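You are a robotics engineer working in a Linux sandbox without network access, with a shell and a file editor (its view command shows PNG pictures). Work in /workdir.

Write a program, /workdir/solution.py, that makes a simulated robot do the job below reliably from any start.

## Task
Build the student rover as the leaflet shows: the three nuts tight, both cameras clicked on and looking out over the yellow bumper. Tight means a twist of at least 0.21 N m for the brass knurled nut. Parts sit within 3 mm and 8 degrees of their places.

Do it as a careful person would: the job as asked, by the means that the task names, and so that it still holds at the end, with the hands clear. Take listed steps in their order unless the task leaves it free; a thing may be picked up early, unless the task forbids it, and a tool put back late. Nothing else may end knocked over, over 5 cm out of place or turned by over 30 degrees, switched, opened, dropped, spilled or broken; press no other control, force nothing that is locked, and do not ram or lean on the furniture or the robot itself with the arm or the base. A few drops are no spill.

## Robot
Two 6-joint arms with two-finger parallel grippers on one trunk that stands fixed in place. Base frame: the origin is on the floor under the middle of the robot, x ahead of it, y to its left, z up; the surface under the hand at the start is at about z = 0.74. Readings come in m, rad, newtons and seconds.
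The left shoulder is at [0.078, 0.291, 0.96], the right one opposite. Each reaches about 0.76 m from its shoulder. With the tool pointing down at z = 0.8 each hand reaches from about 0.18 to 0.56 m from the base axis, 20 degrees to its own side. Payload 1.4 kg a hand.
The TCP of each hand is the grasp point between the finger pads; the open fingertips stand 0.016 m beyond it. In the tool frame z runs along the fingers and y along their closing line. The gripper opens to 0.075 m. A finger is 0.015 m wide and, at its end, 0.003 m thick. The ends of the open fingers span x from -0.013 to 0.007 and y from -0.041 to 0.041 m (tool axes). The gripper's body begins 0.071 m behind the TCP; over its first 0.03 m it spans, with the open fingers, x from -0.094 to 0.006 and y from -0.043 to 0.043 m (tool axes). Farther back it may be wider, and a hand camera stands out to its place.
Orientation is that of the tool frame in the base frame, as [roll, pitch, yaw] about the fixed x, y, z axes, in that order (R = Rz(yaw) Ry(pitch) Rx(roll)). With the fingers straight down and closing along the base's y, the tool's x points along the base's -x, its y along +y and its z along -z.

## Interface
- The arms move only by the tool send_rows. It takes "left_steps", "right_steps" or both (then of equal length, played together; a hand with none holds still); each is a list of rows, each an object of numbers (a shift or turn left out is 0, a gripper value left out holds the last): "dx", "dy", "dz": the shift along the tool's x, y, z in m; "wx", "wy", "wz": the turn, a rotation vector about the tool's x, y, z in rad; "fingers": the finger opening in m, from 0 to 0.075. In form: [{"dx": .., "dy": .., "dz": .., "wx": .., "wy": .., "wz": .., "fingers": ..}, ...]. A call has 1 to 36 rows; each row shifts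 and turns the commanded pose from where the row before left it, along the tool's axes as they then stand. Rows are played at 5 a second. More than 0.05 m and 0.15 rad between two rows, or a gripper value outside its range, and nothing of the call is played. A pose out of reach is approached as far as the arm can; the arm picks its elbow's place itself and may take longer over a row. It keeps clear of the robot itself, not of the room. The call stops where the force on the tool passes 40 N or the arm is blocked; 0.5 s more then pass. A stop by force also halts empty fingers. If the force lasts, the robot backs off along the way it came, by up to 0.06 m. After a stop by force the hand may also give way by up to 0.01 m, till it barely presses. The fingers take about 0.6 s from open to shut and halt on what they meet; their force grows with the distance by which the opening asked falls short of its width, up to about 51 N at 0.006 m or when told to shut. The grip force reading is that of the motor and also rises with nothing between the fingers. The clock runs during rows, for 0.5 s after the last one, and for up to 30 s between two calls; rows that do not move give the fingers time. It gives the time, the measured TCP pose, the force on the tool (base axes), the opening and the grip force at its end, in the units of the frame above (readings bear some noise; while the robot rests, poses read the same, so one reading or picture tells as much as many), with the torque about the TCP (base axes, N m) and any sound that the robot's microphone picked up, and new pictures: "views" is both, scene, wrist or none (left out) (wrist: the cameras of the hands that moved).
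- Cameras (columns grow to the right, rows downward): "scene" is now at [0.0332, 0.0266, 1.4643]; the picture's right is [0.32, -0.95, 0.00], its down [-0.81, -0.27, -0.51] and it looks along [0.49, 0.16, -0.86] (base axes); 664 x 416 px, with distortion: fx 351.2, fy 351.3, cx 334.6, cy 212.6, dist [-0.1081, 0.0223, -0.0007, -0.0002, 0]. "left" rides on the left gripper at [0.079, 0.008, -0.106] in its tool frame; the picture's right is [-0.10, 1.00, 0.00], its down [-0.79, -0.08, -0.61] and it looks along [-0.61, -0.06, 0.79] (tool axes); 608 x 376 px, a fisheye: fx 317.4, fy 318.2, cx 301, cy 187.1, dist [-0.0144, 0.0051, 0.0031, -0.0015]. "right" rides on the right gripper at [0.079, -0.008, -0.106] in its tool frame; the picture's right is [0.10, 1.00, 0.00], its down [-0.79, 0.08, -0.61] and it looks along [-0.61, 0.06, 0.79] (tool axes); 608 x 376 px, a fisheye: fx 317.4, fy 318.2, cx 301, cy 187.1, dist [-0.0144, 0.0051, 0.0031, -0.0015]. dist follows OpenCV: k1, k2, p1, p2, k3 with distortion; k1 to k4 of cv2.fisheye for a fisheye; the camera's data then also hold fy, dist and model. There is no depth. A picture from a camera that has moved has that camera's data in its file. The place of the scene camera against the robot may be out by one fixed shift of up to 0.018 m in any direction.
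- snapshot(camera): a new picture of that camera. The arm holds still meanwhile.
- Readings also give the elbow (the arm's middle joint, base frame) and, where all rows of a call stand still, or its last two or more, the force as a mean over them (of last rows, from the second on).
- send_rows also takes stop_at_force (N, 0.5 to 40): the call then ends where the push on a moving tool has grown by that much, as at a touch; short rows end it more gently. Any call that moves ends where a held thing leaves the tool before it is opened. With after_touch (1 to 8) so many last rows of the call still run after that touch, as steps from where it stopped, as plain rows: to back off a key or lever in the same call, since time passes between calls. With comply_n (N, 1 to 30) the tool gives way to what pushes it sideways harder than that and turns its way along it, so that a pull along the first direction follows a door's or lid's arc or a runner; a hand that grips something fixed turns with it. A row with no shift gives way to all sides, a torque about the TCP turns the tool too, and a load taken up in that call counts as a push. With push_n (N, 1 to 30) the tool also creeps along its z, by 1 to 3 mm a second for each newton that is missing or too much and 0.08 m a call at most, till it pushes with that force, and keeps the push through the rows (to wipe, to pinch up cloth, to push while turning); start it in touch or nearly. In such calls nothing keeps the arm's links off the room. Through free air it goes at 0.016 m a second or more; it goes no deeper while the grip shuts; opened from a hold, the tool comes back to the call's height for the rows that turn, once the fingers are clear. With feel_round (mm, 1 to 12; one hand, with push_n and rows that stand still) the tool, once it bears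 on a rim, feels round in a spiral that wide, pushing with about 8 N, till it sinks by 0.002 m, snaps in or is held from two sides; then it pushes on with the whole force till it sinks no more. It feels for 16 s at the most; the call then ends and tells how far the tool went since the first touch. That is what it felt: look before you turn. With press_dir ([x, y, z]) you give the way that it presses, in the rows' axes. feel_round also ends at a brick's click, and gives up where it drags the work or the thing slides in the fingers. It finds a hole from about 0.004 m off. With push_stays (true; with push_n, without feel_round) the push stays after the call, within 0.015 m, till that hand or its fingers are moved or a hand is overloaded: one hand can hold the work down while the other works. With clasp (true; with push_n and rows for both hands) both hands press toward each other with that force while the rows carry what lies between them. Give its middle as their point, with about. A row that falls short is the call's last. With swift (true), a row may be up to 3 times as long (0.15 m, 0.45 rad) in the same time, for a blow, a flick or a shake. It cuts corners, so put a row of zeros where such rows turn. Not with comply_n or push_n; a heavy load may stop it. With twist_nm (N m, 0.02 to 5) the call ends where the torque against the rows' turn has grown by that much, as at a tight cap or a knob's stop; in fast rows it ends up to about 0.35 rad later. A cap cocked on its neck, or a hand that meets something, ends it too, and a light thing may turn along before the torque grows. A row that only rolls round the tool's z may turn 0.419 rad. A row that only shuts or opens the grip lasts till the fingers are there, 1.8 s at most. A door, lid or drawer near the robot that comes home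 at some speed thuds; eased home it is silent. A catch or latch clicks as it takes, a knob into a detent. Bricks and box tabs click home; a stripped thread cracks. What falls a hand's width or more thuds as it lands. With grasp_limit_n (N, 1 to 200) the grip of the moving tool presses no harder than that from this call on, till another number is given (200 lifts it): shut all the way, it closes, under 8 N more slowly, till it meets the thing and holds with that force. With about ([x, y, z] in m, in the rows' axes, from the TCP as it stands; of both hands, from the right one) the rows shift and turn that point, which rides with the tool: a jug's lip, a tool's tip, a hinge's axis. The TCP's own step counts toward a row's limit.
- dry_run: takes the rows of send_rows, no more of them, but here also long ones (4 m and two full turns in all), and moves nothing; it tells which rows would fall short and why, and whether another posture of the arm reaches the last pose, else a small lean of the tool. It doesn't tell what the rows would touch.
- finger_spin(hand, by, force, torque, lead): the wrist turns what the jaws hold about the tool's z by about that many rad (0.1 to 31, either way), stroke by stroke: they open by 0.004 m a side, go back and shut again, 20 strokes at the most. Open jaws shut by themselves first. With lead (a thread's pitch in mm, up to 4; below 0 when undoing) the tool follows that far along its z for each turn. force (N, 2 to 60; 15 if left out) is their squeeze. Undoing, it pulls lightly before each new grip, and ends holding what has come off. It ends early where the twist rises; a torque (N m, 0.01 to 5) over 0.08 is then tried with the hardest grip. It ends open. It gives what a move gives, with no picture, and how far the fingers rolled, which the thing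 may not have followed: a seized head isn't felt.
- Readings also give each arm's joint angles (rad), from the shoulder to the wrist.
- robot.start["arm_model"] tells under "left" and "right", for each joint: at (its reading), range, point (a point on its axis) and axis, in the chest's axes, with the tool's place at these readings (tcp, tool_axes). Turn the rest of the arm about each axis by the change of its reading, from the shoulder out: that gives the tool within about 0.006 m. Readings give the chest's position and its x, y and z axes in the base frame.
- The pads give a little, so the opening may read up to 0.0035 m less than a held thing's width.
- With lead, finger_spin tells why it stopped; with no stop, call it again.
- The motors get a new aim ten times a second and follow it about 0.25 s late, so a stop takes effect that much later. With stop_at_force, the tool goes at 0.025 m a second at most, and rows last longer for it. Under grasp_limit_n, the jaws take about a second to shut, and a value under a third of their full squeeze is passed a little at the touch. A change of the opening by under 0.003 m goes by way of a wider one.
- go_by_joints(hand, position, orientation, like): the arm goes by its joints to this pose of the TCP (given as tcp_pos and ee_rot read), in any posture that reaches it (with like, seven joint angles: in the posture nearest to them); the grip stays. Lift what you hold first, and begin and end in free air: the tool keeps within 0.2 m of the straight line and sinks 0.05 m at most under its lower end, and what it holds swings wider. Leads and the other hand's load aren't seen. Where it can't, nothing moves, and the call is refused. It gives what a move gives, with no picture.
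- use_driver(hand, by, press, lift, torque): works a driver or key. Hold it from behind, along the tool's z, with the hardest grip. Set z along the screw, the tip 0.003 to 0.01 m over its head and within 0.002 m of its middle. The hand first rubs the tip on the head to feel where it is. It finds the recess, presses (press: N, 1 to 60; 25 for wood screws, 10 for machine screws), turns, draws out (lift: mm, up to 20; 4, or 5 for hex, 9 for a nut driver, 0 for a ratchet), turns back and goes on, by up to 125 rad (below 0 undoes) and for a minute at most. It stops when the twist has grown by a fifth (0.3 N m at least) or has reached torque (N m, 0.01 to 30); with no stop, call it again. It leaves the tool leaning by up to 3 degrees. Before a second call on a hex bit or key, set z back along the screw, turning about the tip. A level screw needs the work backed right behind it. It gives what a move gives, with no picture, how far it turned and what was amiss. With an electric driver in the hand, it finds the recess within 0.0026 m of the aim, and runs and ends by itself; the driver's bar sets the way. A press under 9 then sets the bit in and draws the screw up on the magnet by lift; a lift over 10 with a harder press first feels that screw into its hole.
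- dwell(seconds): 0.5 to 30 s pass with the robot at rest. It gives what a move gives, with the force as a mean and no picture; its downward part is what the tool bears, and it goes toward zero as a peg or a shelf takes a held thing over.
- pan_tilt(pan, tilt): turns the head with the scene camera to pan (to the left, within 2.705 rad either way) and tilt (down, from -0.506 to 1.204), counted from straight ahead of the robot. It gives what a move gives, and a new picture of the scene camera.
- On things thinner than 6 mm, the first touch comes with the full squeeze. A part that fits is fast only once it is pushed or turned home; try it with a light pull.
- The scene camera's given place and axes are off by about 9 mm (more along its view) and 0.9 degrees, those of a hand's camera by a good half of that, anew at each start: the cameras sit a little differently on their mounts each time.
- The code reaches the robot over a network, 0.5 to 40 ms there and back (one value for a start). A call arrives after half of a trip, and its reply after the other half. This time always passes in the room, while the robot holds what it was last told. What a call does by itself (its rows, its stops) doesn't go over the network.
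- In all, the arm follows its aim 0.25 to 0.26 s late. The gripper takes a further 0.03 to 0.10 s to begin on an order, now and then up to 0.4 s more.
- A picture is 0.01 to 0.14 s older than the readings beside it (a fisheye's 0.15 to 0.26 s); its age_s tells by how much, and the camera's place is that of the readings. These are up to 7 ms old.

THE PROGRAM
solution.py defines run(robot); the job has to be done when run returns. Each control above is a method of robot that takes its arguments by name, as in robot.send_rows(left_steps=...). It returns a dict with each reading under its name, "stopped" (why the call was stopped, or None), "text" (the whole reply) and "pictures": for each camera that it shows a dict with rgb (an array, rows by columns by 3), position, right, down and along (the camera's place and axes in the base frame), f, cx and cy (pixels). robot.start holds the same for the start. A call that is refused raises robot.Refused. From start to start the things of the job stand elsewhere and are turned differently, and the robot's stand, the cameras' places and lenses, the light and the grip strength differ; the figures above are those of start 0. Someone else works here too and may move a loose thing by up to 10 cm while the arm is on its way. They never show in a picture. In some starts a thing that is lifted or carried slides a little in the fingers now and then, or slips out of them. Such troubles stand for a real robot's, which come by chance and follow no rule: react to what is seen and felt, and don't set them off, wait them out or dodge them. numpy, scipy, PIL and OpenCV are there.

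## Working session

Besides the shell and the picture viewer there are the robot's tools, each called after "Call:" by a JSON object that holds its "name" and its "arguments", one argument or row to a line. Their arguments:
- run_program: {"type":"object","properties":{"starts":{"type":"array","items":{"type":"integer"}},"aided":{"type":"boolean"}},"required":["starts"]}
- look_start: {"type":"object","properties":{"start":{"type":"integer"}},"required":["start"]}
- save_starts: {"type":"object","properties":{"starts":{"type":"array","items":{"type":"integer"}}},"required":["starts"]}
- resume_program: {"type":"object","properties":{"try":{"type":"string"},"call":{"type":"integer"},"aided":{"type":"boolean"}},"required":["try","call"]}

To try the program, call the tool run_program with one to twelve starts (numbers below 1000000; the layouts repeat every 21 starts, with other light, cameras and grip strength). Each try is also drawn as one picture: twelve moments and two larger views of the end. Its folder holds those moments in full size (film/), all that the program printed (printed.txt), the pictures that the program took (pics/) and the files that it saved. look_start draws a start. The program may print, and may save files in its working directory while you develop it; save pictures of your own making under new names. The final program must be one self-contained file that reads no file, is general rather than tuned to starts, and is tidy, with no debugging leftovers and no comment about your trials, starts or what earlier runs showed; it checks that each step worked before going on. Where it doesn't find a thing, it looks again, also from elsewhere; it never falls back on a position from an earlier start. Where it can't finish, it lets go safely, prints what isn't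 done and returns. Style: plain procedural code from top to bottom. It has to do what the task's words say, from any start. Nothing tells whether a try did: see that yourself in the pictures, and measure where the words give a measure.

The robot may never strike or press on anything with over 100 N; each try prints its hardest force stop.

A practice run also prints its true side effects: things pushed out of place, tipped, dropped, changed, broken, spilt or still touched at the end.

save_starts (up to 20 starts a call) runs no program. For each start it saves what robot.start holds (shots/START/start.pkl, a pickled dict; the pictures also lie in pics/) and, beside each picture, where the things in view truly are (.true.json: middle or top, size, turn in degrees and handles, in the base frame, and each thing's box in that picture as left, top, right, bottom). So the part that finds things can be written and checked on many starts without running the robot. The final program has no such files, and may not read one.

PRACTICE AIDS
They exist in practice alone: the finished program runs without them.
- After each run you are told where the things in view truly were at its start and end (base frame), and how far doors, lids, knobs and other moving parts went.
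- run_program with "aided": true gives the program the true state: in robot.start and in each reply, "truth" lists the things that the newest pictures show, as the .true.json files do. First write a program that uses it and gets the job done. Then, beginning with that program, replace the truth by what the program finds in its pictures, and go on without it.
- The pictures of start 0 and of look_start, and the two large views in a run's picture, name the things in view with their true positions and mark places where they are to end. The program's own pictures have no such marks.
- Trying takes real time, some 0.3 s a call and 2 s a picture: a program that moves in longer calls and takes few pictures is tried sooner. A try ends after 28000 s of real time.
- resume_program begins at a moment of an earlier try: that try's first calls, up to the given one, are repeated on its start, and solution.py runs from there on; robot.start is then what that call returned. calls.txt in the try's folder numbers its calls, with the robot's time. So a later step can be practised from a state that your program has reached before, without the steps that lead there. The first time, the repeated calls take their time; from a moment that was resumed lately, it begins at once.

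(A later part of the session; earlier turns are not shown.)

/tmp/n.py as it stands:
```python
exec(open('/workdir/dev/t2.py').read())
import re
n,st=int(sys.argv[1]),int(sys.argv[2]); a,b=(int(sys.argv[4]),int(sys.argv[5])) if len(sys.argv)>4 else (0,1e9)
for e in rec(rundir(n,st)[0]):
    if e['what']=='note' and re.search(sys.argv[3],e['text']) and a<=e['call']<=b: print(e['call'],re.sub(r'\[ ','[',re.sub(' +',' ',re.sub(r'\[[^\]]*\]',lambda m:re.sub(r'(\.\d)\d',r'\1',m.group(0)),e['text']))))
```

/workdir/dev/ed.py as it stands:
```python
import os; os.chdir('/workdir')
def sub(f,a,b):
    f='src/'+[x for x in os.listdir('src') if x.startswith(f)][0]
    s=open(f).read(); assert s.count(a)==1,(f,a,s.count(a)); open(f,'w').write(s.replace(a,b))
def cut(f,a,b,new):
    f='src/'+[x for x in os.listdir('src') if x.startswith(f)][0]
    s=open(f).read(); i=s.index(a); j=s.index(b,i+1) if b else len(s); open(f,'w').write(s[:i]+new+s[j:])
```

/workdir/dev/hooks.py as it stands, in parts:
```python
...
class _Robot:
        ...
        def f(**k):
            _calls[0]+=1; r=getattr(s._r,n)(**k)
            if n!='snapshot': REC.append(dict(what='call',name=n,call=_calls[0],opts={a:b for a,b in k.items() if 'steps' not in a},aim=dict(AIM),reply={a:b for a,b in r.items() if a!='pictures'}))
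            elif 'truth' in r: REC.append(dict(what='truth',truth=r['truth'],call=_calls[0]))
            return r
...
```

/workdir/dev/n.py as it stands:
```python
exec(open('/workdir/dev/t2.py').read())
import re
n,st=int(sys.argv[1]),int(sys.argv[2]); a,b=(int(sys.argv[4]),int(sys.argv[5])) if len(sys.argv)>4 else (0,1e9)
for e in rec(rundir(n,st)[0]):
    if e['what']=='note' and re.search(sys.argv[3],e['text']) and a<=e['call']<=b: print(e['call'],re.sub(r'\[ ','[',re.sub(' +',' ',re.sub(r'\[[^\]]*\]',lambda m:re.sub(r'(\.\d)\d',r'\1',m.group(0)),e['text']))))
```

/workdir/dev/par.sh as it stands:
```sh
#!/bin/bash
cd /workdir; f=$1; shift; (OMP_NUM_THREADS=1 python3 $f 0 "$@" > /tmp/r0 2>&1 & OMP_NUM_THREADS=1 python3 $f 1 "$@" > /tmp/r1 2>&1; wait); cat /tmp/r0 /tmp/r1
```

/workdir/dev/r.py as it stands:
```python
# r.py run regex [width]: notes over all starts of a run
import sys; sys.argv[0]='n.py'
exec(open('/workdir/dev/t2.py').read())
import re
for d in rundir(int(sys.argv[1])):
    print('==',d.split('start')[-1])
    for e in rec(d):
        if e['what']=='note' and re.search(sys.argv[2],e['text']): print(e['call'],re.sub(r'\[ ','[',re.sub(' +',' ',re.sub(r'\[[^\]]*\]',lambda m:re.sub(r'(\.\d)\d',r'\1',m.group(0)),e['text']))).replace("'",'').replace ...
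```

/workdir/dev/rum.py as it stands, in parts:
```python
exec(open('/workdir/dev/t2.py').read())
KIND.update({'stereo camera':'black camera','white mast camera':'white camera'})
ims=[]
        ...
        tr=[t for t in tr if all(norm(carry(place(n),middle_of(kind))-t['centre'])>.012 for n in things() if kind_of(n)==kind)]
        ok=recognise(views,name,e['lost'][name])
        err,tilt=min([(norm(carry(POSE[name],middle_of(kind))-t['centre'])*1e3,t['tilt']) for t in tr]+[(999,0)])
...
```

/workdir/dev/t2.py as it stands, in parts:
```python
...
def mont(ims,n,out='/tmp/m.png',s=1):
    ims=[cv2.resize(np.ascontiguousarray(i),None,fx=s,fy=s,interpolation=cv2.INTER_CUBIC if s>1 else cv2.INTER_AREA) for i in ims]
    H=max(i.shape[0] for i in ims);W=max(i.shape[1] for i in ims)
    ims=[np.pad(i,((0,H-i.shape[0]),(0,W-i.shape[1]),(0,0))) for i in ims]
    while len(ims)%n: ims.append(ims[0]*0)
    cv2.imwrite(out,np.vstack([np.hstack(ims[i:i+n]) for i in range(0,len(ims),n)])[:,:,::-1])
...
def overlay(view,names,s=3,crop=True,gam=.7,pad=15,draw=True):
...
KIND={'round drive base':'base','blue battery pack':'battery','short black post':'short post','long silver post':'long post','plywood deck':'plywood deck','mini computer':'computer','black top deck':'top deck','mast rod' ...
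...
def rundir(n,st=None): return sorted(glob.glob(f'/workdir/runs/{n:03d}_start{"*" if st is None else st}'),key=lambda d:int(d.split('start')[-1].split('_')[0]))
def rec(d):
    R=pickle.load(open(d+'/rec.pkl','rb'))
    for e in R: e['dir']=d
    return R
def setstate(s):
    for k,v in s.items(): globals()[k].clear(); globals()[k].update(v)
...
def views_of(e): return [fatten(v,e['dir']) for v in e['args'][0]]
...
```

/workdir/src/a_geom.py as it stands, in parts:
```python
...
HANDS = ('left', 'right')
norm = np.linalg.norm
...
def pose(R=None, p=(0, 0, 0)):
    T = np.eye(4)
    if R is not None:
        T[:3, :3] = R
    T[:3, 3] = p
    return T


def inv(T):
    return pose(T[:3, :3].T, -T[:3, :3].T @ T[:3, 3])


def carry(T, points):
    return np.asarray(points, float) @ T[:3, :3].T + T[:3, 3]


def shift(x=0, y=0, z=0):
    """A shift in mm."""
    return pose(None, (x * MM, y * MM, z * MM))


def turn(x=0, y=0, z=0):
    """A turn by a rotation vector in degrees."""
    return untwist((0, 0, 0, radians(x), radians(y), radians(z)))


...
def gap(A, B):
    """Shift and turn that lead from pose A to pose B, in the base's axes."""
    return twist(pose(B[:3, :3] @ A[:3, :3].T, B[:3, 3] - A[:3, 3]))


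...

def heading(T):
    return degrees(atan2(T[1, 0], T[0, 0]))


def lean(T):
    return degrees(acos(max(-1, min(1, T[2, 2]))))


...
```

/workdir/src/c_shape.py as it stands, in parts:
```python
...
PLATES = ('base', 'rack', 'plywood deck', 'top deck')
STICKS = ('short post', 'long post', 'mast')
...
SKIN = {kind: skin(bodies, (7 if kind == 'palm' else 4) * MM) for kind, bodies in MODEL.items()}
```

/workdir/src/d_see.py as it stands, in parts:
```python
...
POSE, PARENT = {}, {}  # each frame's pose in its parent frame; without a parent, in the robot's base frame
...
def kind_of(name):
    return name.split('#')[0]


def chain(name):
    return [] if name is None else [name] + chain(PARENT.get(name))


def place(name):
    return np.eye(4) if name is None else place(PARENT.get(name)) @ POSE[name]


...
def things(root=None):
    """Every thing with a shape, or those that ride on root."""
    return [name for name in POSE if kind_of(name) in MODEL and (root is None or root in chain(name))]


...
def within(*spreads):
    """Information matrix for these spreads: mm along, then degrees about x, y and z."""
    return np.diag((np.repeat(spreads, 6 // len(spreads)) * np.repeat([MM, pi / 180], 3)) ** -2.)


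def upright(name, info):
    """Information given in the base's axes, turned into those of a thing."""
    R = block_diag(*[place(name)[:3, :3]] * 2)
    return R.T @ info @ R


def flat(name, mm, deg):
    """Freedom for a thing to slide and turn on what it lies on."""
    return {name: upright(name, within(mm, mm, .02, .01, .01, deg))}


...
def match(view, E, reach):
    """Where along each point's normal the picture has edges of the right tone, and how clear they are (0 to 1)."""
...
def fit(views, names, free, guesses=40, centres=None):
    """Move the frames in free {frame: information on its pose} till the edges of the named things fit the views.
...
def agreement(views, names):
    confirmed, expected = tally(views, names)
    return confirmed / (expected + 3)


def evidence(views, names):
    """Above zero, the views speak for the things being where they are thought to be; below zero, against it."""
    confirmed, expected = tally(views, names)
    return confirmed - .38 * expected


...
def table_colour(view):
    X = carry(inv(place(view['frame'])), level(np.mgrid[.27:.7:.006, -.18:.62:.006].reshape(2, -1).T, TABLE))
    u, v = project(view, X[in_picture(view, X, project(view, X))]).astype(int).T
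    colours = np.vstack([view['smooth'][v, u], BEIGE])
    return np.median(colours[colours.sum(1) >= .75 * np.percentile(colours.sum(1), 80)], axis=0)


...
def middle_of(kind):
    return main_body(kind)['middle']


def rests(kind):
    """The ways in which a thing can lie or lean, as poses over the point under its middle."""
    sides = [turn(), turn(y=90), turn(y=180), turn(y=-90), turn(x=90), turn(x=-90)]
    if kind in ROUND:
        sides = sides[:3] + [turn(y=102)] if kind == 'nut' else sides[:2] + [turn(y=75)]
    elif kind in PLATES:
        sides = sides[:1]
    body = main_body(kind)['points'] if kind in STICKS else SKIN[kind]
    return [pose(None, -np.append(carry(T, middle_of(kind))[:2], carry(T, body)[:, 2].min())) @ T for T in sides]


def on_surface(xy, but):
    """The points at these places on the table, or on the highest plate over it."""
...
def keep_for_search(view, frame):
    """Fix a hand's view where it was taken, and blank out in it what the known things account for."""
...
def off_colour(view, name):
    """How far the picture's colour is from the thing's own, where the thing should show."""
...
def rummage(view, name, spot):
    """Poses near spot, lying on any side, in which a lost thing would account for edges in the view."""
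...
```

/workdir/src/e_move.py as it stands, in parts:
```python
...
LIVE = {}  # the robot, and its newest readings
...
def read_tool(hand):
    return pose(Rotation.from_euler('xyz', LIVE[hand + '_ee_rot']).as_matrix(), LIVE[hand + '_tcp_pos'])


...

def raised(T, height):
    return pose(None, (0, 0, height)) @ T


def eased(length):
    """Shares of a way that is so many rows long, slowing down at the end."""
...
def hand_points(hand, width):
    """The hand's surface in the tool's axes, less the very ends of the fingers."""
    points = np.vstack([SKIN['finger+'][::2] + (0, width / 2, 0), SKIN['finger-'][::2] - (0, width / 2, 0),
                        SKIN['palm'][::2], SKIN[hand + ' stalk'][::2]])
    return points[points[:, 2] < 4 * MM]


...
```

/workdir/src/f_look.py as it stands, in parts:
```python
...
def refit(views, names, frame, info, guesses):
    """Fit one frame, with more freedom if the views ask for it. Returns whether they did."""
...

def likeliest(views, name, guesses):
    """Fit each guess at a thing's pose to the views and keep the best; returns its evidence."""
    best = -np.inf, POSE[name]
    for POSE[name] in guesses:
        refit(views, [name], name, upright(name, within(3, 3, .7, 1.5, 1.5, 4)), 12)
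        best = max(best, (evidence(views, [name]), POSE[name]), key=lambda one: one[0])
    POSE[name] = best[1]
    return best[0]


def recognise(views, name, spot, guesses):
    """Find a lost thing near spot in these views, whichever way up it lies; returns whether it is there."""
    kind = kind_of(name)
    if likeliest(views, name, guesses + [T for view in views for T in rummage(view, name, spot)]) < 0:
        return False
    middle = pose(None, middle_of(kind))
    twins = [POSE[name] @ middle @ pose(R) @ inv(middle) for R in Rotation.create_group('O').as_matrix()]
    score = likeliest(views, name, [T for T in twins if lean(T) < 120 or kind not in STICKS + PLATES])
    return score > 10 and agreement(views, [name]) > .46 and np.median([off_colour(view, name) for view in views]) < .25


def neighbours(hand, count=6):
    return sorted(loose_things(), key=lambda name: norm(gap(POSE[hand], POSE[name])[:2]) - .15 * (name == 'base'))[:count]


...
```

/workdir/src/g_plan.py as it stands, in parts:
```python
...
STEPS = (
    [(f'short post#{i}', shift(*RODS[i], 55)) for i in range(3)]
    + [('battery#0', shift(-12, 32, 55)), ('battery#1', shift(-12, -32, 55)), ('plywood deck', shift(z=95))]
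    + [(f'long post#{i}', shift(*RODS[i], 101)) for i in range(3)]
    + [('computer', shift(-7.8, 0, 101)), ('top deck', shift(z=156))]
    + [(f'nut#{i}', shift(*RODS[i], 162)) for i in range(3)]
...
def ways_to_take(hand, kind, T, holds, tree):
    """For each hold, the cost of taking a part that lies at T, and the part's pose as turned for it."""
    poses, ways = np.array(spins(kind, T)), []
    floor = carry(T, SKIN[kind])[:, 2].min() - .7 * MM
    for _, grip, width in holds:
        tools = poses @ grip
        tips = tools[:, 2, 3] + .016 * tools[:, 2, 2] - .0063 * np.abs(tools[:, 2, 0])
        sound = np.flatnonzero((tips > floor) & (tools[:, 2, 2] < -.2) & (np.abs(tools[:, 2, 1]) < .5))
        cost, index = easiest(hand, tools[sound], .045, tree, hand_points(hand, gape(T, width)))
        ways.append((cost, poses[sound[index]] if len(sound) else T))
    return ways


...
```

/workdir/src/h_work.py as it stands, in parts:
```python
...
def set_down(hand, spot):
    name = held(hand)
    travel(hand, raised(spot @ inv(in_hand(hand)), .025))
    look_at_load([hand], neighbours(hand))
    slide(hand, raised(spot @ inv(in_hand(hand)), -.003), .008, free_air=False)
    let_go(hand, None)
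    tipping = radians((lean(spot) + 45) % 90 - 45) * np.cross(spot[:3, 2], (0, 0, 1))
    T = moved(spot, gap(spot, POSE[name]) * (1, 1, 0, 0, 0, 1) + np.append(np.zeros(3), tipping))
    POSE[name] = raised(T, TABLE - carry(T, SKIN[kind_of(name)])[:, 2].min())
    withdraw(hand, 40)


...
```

```bash
cd /workdir; python3 dev/r.py 23 'VAR|CRASH' | cut -d' ' -f3- | sort -s -k1,3
```

```text
3 21.3 20 -15 6.3 [1.7 0.2] -0.09 [-0.2 0.8 0.9]
3 21.3 20 0 6.3 [1.8 0.4] -0.07 [-0.8 0.5 0.9 ]
3 21.3 20 0 6.3 [1.2 0.9] 0.64 [-1.2 0.5 0.4]
3 21.3 20 -15 6.3 [1.1 0.4] -0.09 [-1. 0.4 1.0]
3 21.3 20 0 6.4 [3.2 -1.2] -1.04 [-1.6 -0.2 0.9]
3 21.3 20 -30 6.4 [2.4 0.4] 0.21 [-1.8 -0.3 0.7]
3 22.5 40 -45 18.7 [-0.1 0. ] 1.74 [2.2 -0.0 0.1]
3 22.5 40 30 6.3 [4.4 -0.8] 0.53 [3.9 0.9 1.2]
3 22.5 40 45 6.3 [4.8 1.7] -23.9 [1.8 0.0 0.2]
3 22.5 40 -45 6.3 [3.9 1.3] -0.97 [3.7 0.3 1.4]
3 22.5 40 -45 6.3 [0.2 0.8] 0.08 [1.9 -0.0 1.5]
3 22.5 40 -45 6.4 [3.2 0.2] -0.52 [1.9 0.3 1.0]
3 22.5 40 -45 6.4 [3.8 1.4] -0.33 [2.2 0.5 0.9]
3 22.5 40 15 6.4 [2.2 -0.6] -0.28 [2.4 0.1 1.2]
4.5 22 30 -45 6.3 [10.2 2.5] -2.83 [2.5 1. 0.7]
4.5 22 30 -15 6.5 [2.0 0.3] -0.36 [2.1 -0.7 0.1]
4.5 22 30 -45 6.3 [0.5 -0.6] 0.47 [1.2 -0.4 0.2 ]
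4.5 22 30 -15 6.3 [1.0 -0.2] -0.33 [1.6 0.3 0.3]
4.5 22 30 45 6.2 [7.7 -1.8] -6.56 [1.9 0.8 0.4]
4.5 22 30 45 6.4 [6.3 -1.1] -2.91 [2.9 -0.8 1.1]
4.5 22 30 0 6.4 [5.8 -0.7] -0.11 [3.6 -0.9 1.2]
4.5 23.5 30 -30 6.3 [1.7 0.7] -0.35 [1.5 -0.0 0.8]
4.5 23.5 30 -30 6.3 [0.3 1.0] -0.29 [1.5 -0.4 1.3 ]
4.5 23.5 30 -15 6.3 [0.5 0.1] -0.15 [1.8 0.5 2.7]
4.5 23.5 30 -45 6.3 [0.3 1.0] -0.11 [2.3 0.1 1.3]
4.5 23.5 30 -30 6.4 [2.7 0.3] -0.41 [1.2 -0.1 2.1]
4.5 23.5 30 0 6.4 [1.5 0.4] -0.03 [1.5 0.5 1.0]
5 22.5 40 30 6.5 [4.3 -0.2] -0.35 [5.7 0.3 1.4]
5 22.5 40 45 6.3 [2.0 -0.5] -1.83 [3.9 -0.9 0.8]
5 22.5 40 -45 6.3 [7.4 0.5] 7.5 [3.6 -0.7 0.4]
5 22.5 40 45 6.3 [3.0 -0.7 ] -19.72 [3.0 -0.0 0.3]
5 22.5 40 -45 6.3 [6.0 1.9] 5.17 [3.6 0.6 0.9]
5 22.5 40 -45 6.4 [1.4 1.8] 1.17 [4.5 1.2 0.7]
5 22.5 40 -45 0.0 [1.1 -0.0] -0.39 [3.2 -0.5 0.4]
7 22 30 15 6.5 [4.9 -0.6] 0.04 [5.0 0.2 1.5]
7 22 30 -30 6.3 [4.6 -0.2] -0.13 [4.9 -0.1 -0.2 ]
7 22 30 -15 6.3 [3.1 -0.2] -0.1 [4.5 0.1 -0.2 ]
7 22 30 -15 6.3 [2.6 0.8] -0.5 [5.7 -0. 1.0]
7 22 30 -45 0.0 [-12.1 7.3] 10.97 [4.9 -0.4 0.2]
7 22 30 -30 6.4 [3.3 0.2] -0.42 [4.7 0.3 0.7]
[(set_down, 1518), (slide, 898), (steer, 1875), (g, 1842), (steer, 869), (play, 842), (check_stop, 825)] Trouble(the left arm stopped: out of reach)
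[(set_down, 1518), (slide, 898), (steer, 1875), (g, 1842), (steer, 869), (play, 842), (check_stop, 825)] Trouble(the left arm stopped: out of reach)
```

```bash
cd /workdir; cat > /tmp/a.py <<'E'
import sys; sys.argv[0]='n.py'
exec(open('/workdir/dev/t2.py').read())
import re,collections
rng=np.random.default_rng(1); S=collections.defaultdict(list)
for d in rundir(21)[int(sys.argv[1])::2]:
    R=rec(d); seen=set()
    for i,e in enumerate(R):
        if e['what']=='note' and e['text'].startswith('pick look'):
            name=re.match(r'pick look (.*?) \d\.',e['text']).group(1)
            if name in seen: continue
            seen.add(name)
            m=[x for x in R[:i] if x['what']=='measure'][-1]; setstate(m['after']); v=views_of(m)[0]; v['table']=table_colour(v); root=chain(name)[-1]; T=POSE[root]
            S[kind_of(name)].append((1,agreement([v],[name]),off_colour(v,name),agreement([v],things(root))))
            for k in range(2):
                a=rng.uniform(0,6.3); r=rng.uniform(18,60); POSE[root]=T@shift(r*cos(a),r*sin(a))@turn(z=rng.normal()*6)
                fit([v], things(root), flat(root, 9, 4), 150)
                if norm(gap(T,POSE[root])[:3])>.003: S[kind_of(name)].append((0,agreement([v],[name]),off_colour(v,name),agreement([v],things(root))))
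pickle.dump(S,open('/tmp/S%s'%sys.argv[1],'wb'))
E
timeout 560 dev/par.sh /tmp/a.py; python3 - <<'E'
import pickle,numpy as np
A=[pickle.load(open('/tmp/S%d'%i,'rb')) for i in(0,1)]
np.set_printoptions(precision=2,suppress=True)
for k in A[0]:
    X=np.array(A[0][k]+A[1][k]); t,f=X[X[:,0]==1],X[X[:,0]==0]
    print(k.ljust(12),'true',np.sort(t[:,1])[:3],'col',np.sort(t[:,2])[-3:],'root %.2f'%t[:,3].min(),'| false',len(f),np.sort(f[:,1])[-3:],'root %.2f'%f[:,3].max())
E
cat > /tmp/b.py <<'E'
exec(open('/workdir/dev/t2.py').read())
for st in(102,105):
    R=rec(rundir(23,st)[0]); e=[e for e in R if e['what']=='steer'][-1]; setstate(e['after']); P=carry(read_tool('left'),hand_points('left',.006)); print(P[P[:,0].argmin()]*1e3,carry(POSE['left'],hand_points('left',.006))[:,0].min(),[l for l in LIVE['text'].split('\n') if 'reach' in l])
E
python3 /tmp/b.py
```

```text
short post   true [0.62 0.65 0.66] col [0.06 0.06 0.06] root 0.59 | false 59 [0.77 0.77 0.78] root 0.38
battery      true [0.76 0.77 0.78] col [0.17 0.2  0.26] root 0.76 | false 40 [0.42 0.42 0.55] root 0.55
plywood deck true [0.63 0.69 0.69] col [0.23 0.24 0.24] root 0.63 | false 22 [0.31 0.33 0.33] root 0.33
long post    true [0.54 0.54 0.54] col [0.17 0.17 0.17] root 0.59 | false 68 [0.64 0.68 0.68] root 0.41
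computer     true [0.79 0.8  0.8 ] col [0.23 0.25 0.28] root 0.79 | false 21 [0.57 0.64 0.68] root 0.68
top deck     true [0.05 0.8  0.83] col [0.05 0.06 0.6 ] root 0.05 | false 18 [0.22 0.23 0.25] root 0.25
nut          true [0.03 0.04 0.38] col [0.26 0.49 0.5 ] root 0.03 | false 70 [0.16 0.16 0.16] root 0.16
black camera true [0.77 0.82 0.83] col [0.09 0.09 0.1 ] root 0.77 | false 20 [0.55 0.55 0.58] root 0.58
mast         true [0.54 0.59 0.63] col [0.19 0.2  0.2 ] root 0.61 | false 31 [0.68 0.72 0.76] root 0.44
crossbar     true [0.62 0.81 0.82] col [0.24 0.28 0.29] root 0.62 | false 20 [0.43 0.45 0.51] root 0.51
white camera true [0.72 0.75 0.83] col [0.19 0.2  0.2 ] root 0.72 | false 20 [0.4  0.41 0.43] root 0.43
[162.51 257.33 856.55] 0.1695722343354431 ["left hand out of reach, approached as far as the arm can: row 1 (row 1: the arm would meet the robot's body; short by 0.016 m and 0.087 rad)"]
[164.03 309.9  854.8 ] 0.16282039322634015 ["left hand out of reach, approached as far as the arm can: row 1 (row 1: the arm would meet the robot's body; short by 0.013 m and 0.035 rad)"]
```

```bash
cd /workdir; cat > /tmp/e1.py <<'E'
exec(open('/workdir/dev/ed.py').read())
cut('f','def likeliest(','def neighbours','''def likeliest(views, name, guesses):
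    """Fit each guess at a thing's pose to the views and keep the best; returns its evidence."""
    best = -np.inf, POSE[name]
    for POSE[name] in guesses:
        far = refit(views, [name], name, upright(name, within(4, 4, .6, 1.2, 1.2, 5)), 16)
        best = max(best, (evidence(views, [name]) - 4 * far, POSE[name]), key=lambda one: one[0])
    POSE[name] = best[1]
    return best[0]


def recognise(views, name, spot, guesses):
    """Find a lost thing near spot in these views, whichever way up it lies; returns whether it is there."""
    kind = kind_of(name)
    if likeliest(views, name, guesses + [T for view in views for T in rummage(view, name, spot)]) < 0:
        return False
    middle = pose(None, middle_of(kind))
    twins = [POSE[name] @ middle @ pose(R) @ inv(middle) for R in Rotation.create_group('O').as_matrix()]
    floor = on_surface([carry(POSE[name], middle_of(kind))[:2]], name)[0, 2]
    twins = [raised(T, floor - bottom(kind, T)) for T in twins if lean(T) < 120 or kind not in STICKS + PLATES]
    score = likeliest(views, name, [POSE[name]] + twins)
    return score > 8 and agreement(views, [name]) > .46 and np.median([off_colour(view, name) for view in views]) < .3


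''')
sub('d','def rests(','''def bottom(kind, T):
    return carry(T, SKIN[kind])[:, 2].min()


def rests(''')
sub('g',"carry(T, SKIN[kind])[:, 2].min() - .7","bottom(kind, T) - .7")
sub('h',"TABLE - carry(T, SKIN[kind_of(name)])[:, 2].min())","TABLE - bottom(kind_of(name), T))")
sub('e','''def raised(T, height):
    return pose(None, (0, 0, height)) @ T


''','')
sub('a','def heading(','''def raised(T, height):
    return pose(None, (0, 0, height)) @ T


def heading(''')
E
python3 /tmp/e1.py; cat > dev/sk.py <<'E'
# sk.py run start call [draw]: replay a seek offline
exec(open('/workdir/dev/t2.py').read())
import re
KIND.update({'stereo camera':'black camera','white mast camera':'white camera'})
def replay(d,call):
    R=rec(d); i,e=[(i,e) for i,e in enumerate(R) if e['what']=='note' and e['text'].startswith('SEEK') and e['call']==call][0]
    name,x,y,n=re.match(r'SEEK (.*?) \[ *(\S+) +(\S+?) *\] (\d)',e['text']).groups(); views=[]; got={}
    for m in [x for x in R[:i] if x['what']=='measure'][-int(n):]:
        setstate(m['after']); f='look %d'%len(views); views.append(keep_for_search(views_of(m)[0],f)); got[f]=POSE[f]
    POSE.update(got)
    for h in HANDS: POSE[h]=raised(POSE[h],1)
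    tr=[t for x in R[:i] if x['what']=='truth' and x['call']>call-14 for t in x['truth'] if KIND.get(t['name'],t['name'])==kind_of(name)]
    return name,np.array([float(x),float(y)]),views,tr
if __name__=='__main__':
  ims=[]
  for a in sys.argv[2:]:
    st,call=map(int,a.split(':')); name,spot,views,tr=replay(rundir(int(sys.argv[1]),st)[0],call); kind=kind_of(name)
    ok=recognise(views,name,spot,[place('base')@dict(STEPS)[name]]); T=POSE[name]
    err,tilt=min([(norm(carry(T,middle_of(kind))-t['centre'])*1e3,t['tilt']) for t in tr]+[(999,0)])
    o=f'{a} {name} {ok} %.0f/%.2f c%.2f e%.0f l%.0f/%.0f z%.1f'%(evidence(views,[name]),agreement(views,[name]),np.median([off_colour(v,name) for v in views]),err,lean(T),tilt,bottom(kind,T)*1e3-740)
    ims+=[overlay(v,[name],3,carry(T,middle_of(kind)),pad=35) for v in views]
    m=pose(None,middle_of(kind)); F=T@m@turn(x=180)@inv(m); o+=' flipped %.0f'%likeliest(views,name,[raised(F,bottom(kind,T)-bottom(kind,F))])
    print(o)
  mont(ims,6)
E
python3 dev/sk.py 21 101:794 101:600 101:970; sed -i "s/recognise(views,name,e\['lost'\]\[name\])/recognise(views,name,e['lost'][name],[])/" dev/rum.py; timeout 500 dev/par.sh dev/rum.py nut
```

```text
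101:794 nut#1 True 44/0.62 c0.21 e5 l2/0 z-0.6 flipped 41
101:600 nut#0 True 41/0.70 c0.11 e8 l1/0 z168.5 flipped 16
101:970 nut#1 True 11/0.66 c0.11 e2 l1/180 z161.9 flipped 9
0 nut#1 ok  15/0.60 c0.15 e164 l1/0 5s
2 nut#0 ok  29/0.64 c0.18 e3 l1/0 6s
4 nut#0 ok  27/0.77 c0.13 e999 l179/0 5s
6 nut#0 ok  28/0.63 c0.15 e999 l1/0 5s
8 nut#0 ok  29/0.71 c0.19 e999 l179/0 6s
1 nut#1 ok  13/0.66 c0.17 e999 l1/0 5s
3 nut#1 NO  0/0.00 c0.14 e999 l102/0 4s
3 nut#0 ok  30/0.64 c0.17 e3 l1/0 5s
5 nut#1 ok  21/0.64 c0.20 e999 l180/0 5s
7 nut#0 ok  30/0.64 c0.14 e3 l1/0 6s
7 nut#1 ok  32/0.66 c0.17 e999 l1/0 6s
9 nut#1 ok  25/0.61 c0.15 e999 l1/0 6s
```

```bash
cd /workdir && wc -l src/*.py && cat mk.sh && cat src/a_geom.py src/b_arm.py
```

```text
   90 src/a_geom.py
   60 src/b_arm.py
  173 src/c_shape.py
  458 src/d_see.py
  246 src/e_move.py
  171 src/f_look.py
  171 src/g_plan.py
  450 src/h_work.py
 1819 total
#!/bin/sh
# usage: mk.sh experiment
cd /workdir; cat src/*.py dev/hooks.py dev/$1.py > solution.py; python3 -m py_compile solution.py
"""Builds the student rover as its leaflet shows.

The head camera finds the parts. The hand cameras measure them by fitting models of their edges, which also
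calibrates the arms. Each part is then picked, lined up over its place by sight, put in and checked.
"""
import functools
import itertools
from math import acos, asin, atan2, cos, degrees, hypot, pi, radians, sin

import cv2
import numpy as np
from scipy.linalg import block_diag
from scipy.optimize import least_squares
from scipy.spatial import ConvexHull, cKDTree
from scipy.spatial.transform import Rotation

MM = 0.001
TABLE = 0.74
HANDS = ('left', 'right')
norm = np.linalg.norm


class Trouble(Exception):
    """A step did not work."""


# ---------------------------------------------------------------- poses

def pose(R=None, p=(0, 0, 0)):
    T = np.eye(4)
    if R is not None:
        T[:3, :3] = R
    T[:3, 3] = p
    return T


def inv(T):
    return pose(T[:3, :3].T, -T[:3, :3].T @ T[:3, 3])


def carry(T, points):
    return np.asarray(points, float) @ T[:3, :3].T + T[:3, 3]


def shift(x=0, y=0, z=0):
    """A shift in mm."""
    return pose(None, (x * MM, y * MM, z * MM))


def turn(x=0, y=0, z=0):
    """A turn by a rotation vector in degrees."""
    return untwist((0, 0, 0, radians(x), radians(y), radians(z)))


def twist(T):
    return np.concatenate([T[:3, 3], Rotation.from_matrix(T[:3, :3]).as_rotvec()])


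def untwist(x):
    return pose(cv2.Rodrigues(np.array(x[3:], float))[0], x[:3])


def gap(A, B):
    """Shift and turn that lead from pose A to pose B, in the base's axes."""
    return twist(pose(B[:3, :3] @ A[:3, :3].T, B[:3, 3] - A[:3, 3]))


def moved(T, x):
    return pose(untwist(x)[:3, :3] @ T[:3, :3], T[:3, 3] + x[:3])


def raised(T, height):
    return pose(None, (0, 0, height)) @ T


def heading(T):
    return degrees(atan2(T[1, 0], T[0, 0]))


def lean(T):
    return degrees(acos(max(-1, min(1, T[2, 2]))))


def standing(x, y, yaw=0, z=TABLE):
    return pose(turn(z=yaw)[:3, :3], (x, y, z))


def pointing(yaw=0, pitch=0):
    """The tool pointing down, then swung forward by pitch toward the heading yaw."""
    return turn(z=yaw) @ turn(y=180 - pitch)


# ---------------------------------------------------------------- arm model

FOOT = {'left': np.array([.06, .3, .96]), 'right': np.array([.06, -.3, .96])}
LINKS = np.array([(0, 0, 0), (.02, 0, 0), (0, 0, .264), (-.06, 0, .245), (0, 0, .074), (0, 0, 0), (.044, 0, .1662)])
AXES = np.eye(3)[[2, 1, 1, 1, 0, 2]]
LOW, HIGH = np.array([-2.5, -1.53, .3, -1.53, -1.53, -2.05]), np.array([2.5, 2.05, 3.05, 1.53, 1.53, 2.05])
SAG = np.array([0, .9, 0, 13, 13, 0]) * 1e-3  # rad per N m of the arm's own weight
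STIFFNESS = np.array([80, 80, 80, 10, 10, 10])  # N m per rad by which a command leads its joint
BIAS = {hand: np.zeros(9) for hand in HANDS}  # offsets of the six joints, and of the arm's foot


def links(hand, q):
    """The tool's pose, and the place and axis of each joint."""
    R, p, places, axes = np.eye(3), FOOT[hand], [], []
    for link, axis, angle in zip(LINKS, AXES, q):
        p = p + R @ link
        places.append(p)
        axes.append(R @ axis)
        R = R @ cv2.Rodrigues(axis * angle)[0]
    return pose(R, p + R @ LINKS[6]), np.array(places), np.array(axes)


def solve(hand, T):
    """Joint angles that put the read tool at T; the elbow is stretched if T is too far."""
    x, y, z = T[:3, 3] - T[:3, :3] @ LINKS[6] - FOOT[hand]
    swing = atan2(y, x)
    R = np.array([[cos(swing), sin(swing), 0], [-sin(swing), cos(swing), 0], [0, 0, 1]]) @ T[:3, :3]
    pitch = atan2(R[0, 2], R[2, 2]) % (2 * pi)
    out, up = hypot(x, y) - LINKS[1, 0] - LINKS[4, 2] * sin(pitch), z - LINKS[4, 2] * cos(pitch)
    a, b, crank = LINKS[2, 2], hypot(*LINKS[3]), atan2(-LINKS[3, 0], LINKS[3, 2])
    bend = acos(max(-1, min(1, (out * out + up * up - a * a - b * b) / (2 * a * b))))
    shoulder = atan2(out, up) - atan2(b * sin(bend), a + b * cos(bend))
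    return np.array([swing, shoulder, bend + crank, pitch - shoulder - bend - crank,
                     -asin(max(-1, min(1, R[1, 2]))), atan2(R[1, 0], R[1, 1])])


def leeway(q):
    """How far the joints are from their ends; below zero, the pose is out of reach."""
    return min((q - LOW).min(), (HIGH - q).min())


def weight_torque(hand, q):
    T, places, axes = links(hand, q)
    middles = np.array([places[1:3].mean(0), places[2:4].mean(0), places[4], carry(T, (-.03, 0, -.1))])
    borne = (np.arange(6)[:, None] <= (1, 2, 3, 5)) * np.array([9.8, 9.8, 4.9, 8.8])
    lever = borne @ middles - borne.sum(1)[:, None] * places
    return axes[:, 1] * lever[:, 0] - axes[:, 0] * lever[:, 1]


def tool_at(hand, q):
    """Where the tool truly is at these joint readings."""
    return pose(None, BIAS[hand][6:]) @ links(hand, q + BIAS[hand][:6] + SAG * weight_torque(hand, q))[0]


def joints_for(hand, T, exact=True):
    """The joint readings at which the tool truly is at T."""
    q = solve(hand, pose(None, -BIAS[hand][6:]) @ T) - BIAS[hand][:6]
    return q - SAG * weight_torque(hand, q - SAG * weight_torque(hand, q)) if exact else q
```

```bash
cd /workdir && cat src/c_shape.py
```

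```text
# ---------------------------------------------------------------- shapes, in mm
# A part's origin is the middle of its underside; lenses, ports and bumper face its -x.

DARK, LIGHT, ANY = (-.58, -.58, -.58), (.58, .58, .58), (0, 0, 0)
BLUE, GREY, RED, YELLOW = (-.72, 0, .69), (-.85, -.2, .5), (.6, -.65, -.45), (.5, .2, -.85)
BEIGE, BLACK, SLATE, SILVER, BRASS = (148, 133, 108), (42, 40, 38), (62, 62, 62), (150, 146, 138), (150, 103, 26)
RODS = ((58, 0), (-30, 75), (-30, -75))
PEGS = (75, 25, -25)
PLATES = ('base', 'rack', 'plywood deck', 'top deck')
STICKS = ('short post', 'long post', 'mast')
ROUND = STICKS + ('nut',)
EITHER_WAY = ('battery', 'crossbar')


def circle(r, x=0, y=0, n=32):
    a = np.arange(n) * 2 * pi / n
    return np.c_[x + r * np.cos(a), y + r * np.sin(a)]


def oblong(a, b, x=0, y=0, r=0):
    """Outline of an a by b rectangle with corners of radius r."""
    return np.array([(x + sx * (a / 2 - r) + r * cos(t), y + sy * (b / 2 - r) + r * sin(t))
                     for k, (sx, sy) in enumerate(((1, 1), (-1, 1), (-1, -1), (1, -1)))
                     for t in (k + np.linspace(0, 1, 6 if r else 1)) * pi / 2])


def level(outline, z):
    return np.c_[outline, np.full(len(outline), float(z))]


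def front(outline, x):
    return level(outline, x)[::-1, [2, 0, 1]]


def prism(outline, z0, z1):
    return np.vstack([level(outline, z0), level(outline, z1)])


def turned(profile, x=0, y=0, n=32):
    return np.vstack([level(circle(r, x, y, n), z) for r, z in profile])


def rounded_box(a, b, z0, z1, r):
    steps = [(r * (1 - cos(t)), r * (1 - sin(t))) for t in np.linspace(0, pi / 2, 4)]
    return np.vstack([prism(oblong(a - 2 * i, b - 2 * i, r=r - i), z0 + k, z1 - k) for i, k in steps])


def solid(points, colour=BLACK, tone=ANY, weight=1.0):
    """A convex body. Its outline counts with this weight; tone tells how its inside differs from the outside."""
    hull = ConvexHull(np.asarray(points, float) * MM)
    points = hull.points[hull.vertices]
    middle = (points.min(0) + points.max(0)) / 2
    planes = hull.equations[np.unique(hull.equations.round(5), axis=0, return_index=True)[1]]
    return dict(points=points, planes=planes, middle=middle, radius=norm(points - middle, axis=1).max(),
                facets=hull.points[hull.simplices], colour=colour, tone=tone, weight=weight)


def patch(points, colour=BLACK, tone=DARK, weight=1.0):
    """A patch on a surface, given counter-clockwise as seen from outside."""
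    points = np.asarray(points, float) * MM
    return dict(points=points, normal=np.linalg.svd(points - points.mean(0))[2][2], colour=colour, tone=tone, weight=weight)


def hole_below(r, y=0):
    return telling(patch(level(circle(r, 0, y), 0), None, weight=0), 1)


def telling(body, weight):
    """Give a body another weight for telling which way up a fallen part lies."""
    return dict(body, telling=weight)


def tray(a, b, x, y, z0, z1, tone=LIGHT):
    """Four chamfered walls round an a by b floor."""
    rings = np.array([level(oblong(a + 2 * out, b + 2 * out, x, y), z)
                      for out, z in ((2.95, z1), (1.25, z1), (.2, z1 - 1.8), (0, z0), (3, z0))])
    return [solid(np.vstack(rings[:, [i - 1, i]]), SLATE, weight=0) for i in range(4)] + [
        patch(rings[0], None, tone), patch(rings[1], None, -np.array(tone), .5), patch(rings[2], None, DARK, .5)]


def deck(colour, tone):
    half = [(74.3, 31.8), (1.9, 94), (-41.5, 94), (-65.4, 61.6)]
    plate = solid(prism(np.array(half + [(x, -y) for x, y in half]), 0, 6), colour, tone)
    return [plate] + [patch(level(circle(4.9, x, y), 6), None, ANY) for x, y in RODS]


def part_models():
    angles = np.radians(np.linspace(128, 232, 30))
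    bumper = np.c_[np.cos(angles), np.sin(angles)] * 110.7
    base = [solid(turned([(106, 4), (109.6, 8), (109.6, 51.8), (106.1, 55)], n=96), BLACK, DARK, .5),
            patch(np.vstack([level(bumper, 21.8), level(bumper[::-1], 45)]), (135, 100, 20), (.75, .55, -.35))]
    base += tray(66.8, 34.8, -12, 32, 55, 66.1) + tray(66.8, 34.8, -12, -32, 55, 66.1)
    base += [solid(turned([(3.9, 55), (3.9, 169.5), (3.2, 171)], x, y), SLATE, weight=.5) for x, y in RODS]
    ply = deck((182, 142, 96), ANY) + tray(48.8, 74.8, -7.8, 0, 6, 17, ANY)
    ply += [patch(level(oblong(54.8, 80.8, -7.8), 6), None), patch(level(oblong(48.8, 74.8, -7.8), 6), None, LIGHT)]
    top = deck((58, 55, 48), DARK) + tray(24.8, 88.8, -43.9, 0, 6, 12.4)
    for y in (40, -40):
        top += [solid(prism(circle(10, 14, y), 6, 20), SLATE, weight=0),
                patch(level(circle(10, 14, y), 20), None, LIGHT), patch(level(circle(4.45, 14, y), 20))]
    computer = [solid(rounded_box(48, 74, 0, 28, 3.3), SILVER)]
    computer += [patch(level(oblong(32, 3.2, 0, 6.5 * i), 28), (90, 87, 80), weight=.5) for i in range(-4, 5)]
    computer += [patch(front(oblong(13, 7, 6 + 16.7 * i, 19), -24)) for i in (-1, 0, 1)]
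    crossbar = [solid(prism(oblong(20, 104, r=10), 0, 13.5), (155, 42, 35), RED),
                telling(solid(turned([(3.5, 13.5), (4, 20), (3.4, 22), (1.6, 23.6)]), SILVER, weight=.3), 2)]
    crossbar += [body for y in (40, -40) for body in (patch(level(circle(4.55, 0, y), 13.5)), hole_below(4.55, y))]
    battery = [solid(rounded_box(65.5, 33.6, 0, 30, 3), (48, 98, 155), BLUE)]
    for side, (a, b) in itertools.product((1, -1), ((7.7, 10.1), (-1, -1), (-6.7, -8.4), (-11, -9.2))):
        letter = np.array([(-12.4, a - .7), (-12.4, a + .7), (-19, b + .7), (-19, b - .7)]) * side
        battery.append(telling(patch(level(letter, 30), None, LIGHT, 0), 1))
    stereo = [solid(rounded_box(23.8, 88, 0, 26, 3), BLACK, DARK)]
    for y, outer, inner in ((-30.1, 7.15, 4.95), (0, 4.7, 3.1), (30.1, 7.15, 4.95)):
        stereo += [patch(front(circle(outer, y, 15.7), -11.9), SLATE, LIGHT), patch(front(circle(inner, y, 15.7), -11.9))]
    plate = oblong(92.2, 194.3, r=6.3)
    rack = [solid(prism(plate, 0, 14), (100, 98, 98), GREY), patch(level(plate, 14), None, ANY, .01)]
    rack += [solid(prism(circle(3.6, x, y, 8), 14, 28), None, weight=.01) for x in (-26, 26) for y in PEGS]
    return {
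        'base': base, 'plywood deck': ply, 'top deck': top, 'computer': computer, 'crossbar': crossbar,
        'battery': battery,
        'nut': [solid(prism(circle(8), 0, 4), BRASS, weight=0), solid(prism(circle(13.37), 4, 16), BRASS, YELLOW),
                patch(level(circle(13.1), 16), None, LIGHT, .5), patch(level(circle(4.6), 16)),
                hole_below(4.6)],
        'white camera': [solid(prism(circle(10.9), 0, 10), BLACK, DARK),
                         solid(rounded_box(26.2, 44.2, 9.9, 34.2, 6.4), (205, 198, 182)),
                         patch(front(circle(5.65, 0, 21.9), -13.1))],
        'black camera': stereo,
        'rack': rack,
        'short post': [solid(prism(circle(7.9), 0, 40), (22, 22, 20), DARK), patch(level(circle(5.1), 40)),
                       patch(level(circle(7.9), 40), None, LIGHT, .5), hole_below(5.1)],
        'long post': [solid(prism(circle(7.95), 0, 55), (128, 122, 114)), patch(level(circle(4.4), 55)),
                      hole_below(4.4)],
        'mast': [solid(prism(circle(6.47), 12, 82), SILVER),
                 solid(turned([(3.2, 0), (4, 2), (4, 92), (3.2, 94)]), SILVER)]}


def finger_model(side):
    """One finger, in the tool's axes with the fingers shut."""
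    outline = [(-33.4, 0, -23.5), (-6.15, 0, 16), (6.5, 0, 16), (6.5, 2.8, 16), (6.5, 7.65, -10.8), (6.5, 24.1, -50.2),
               (6.5, 24.1, -64)]
    sections = [level(np.array([(6.3, .6), (6.3, y), (x, y), (x, .6)]), z)
                for x, y, z in ((-6, 2.7, 16), (-25, 7.5, -11), (-47, 19, -38), (-70, 23.7, -50), (-94, 23.7, -66))]
    pieces = [np.vstack(pair) for pair in zip(sections, sections[1:])] + [prism(oblong(100, 24, -44, 12), -66, -55)]
    return [patch(np.array(outline) * (1, side, 1))] + [solid(piece * (1, side, 1), weight=0) for piece in pieces]


def stalk_model(side):
    """A hand's camera and the bar that carries it."""
    bar = np.vstack([front(oblong(11, 11, y * side, z), x) for x, y, z in ((-15, 2, -120), (85, 8.5, -115))])
    return [solid(bar), solid(prism(oblong(28, 23, 85, 8.5 * side), -128, -99))]


MODEL = part_models()
MODEL.update({
    'finger+': finger_model(1), 'finger-': finger_model(-1),
    'palm': [solid(prism(oblong(100, 86, -44), -90, -62), weight=0),
             solid(prism(circle(29, -44, 0, 12), -195, -90), weight=0)],
    'left stalk': stalk_model(1), 'right stalk': stalk_model(-1)})


def skin(bodies, spacing):
    """Points all over the surface of the bodies."""
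    points = []
    for a, b, c in np.vstack([body['facets'] for body in bodies if 'facets' in body]):
        a, b, c = min((a, b, c), (b, c, a), (c, a, b), key=lambda t: norm(t[1] - t[2]))
        across = np.linspace(b, c, 2 + int(1.5 * norm(c - b) / spacing))
        points.append(np.linspace(a, across, 2 + int(1.5 * norm(b - a) / spacing)).reshape(-1, 3))
    points = np.vstack(points)
    points = points[np.argsort(-norm(points - points.mean(0), axis=1))]
    return points[np.unique((points / spacing).round() @ (1, 1e3, 1e6), return_index=True)[1]]


SKIN = {kind: skin(bodies, (7 if kind == 'palm' else 4) * MM) for kind, bodies in MODEL.items()}
```

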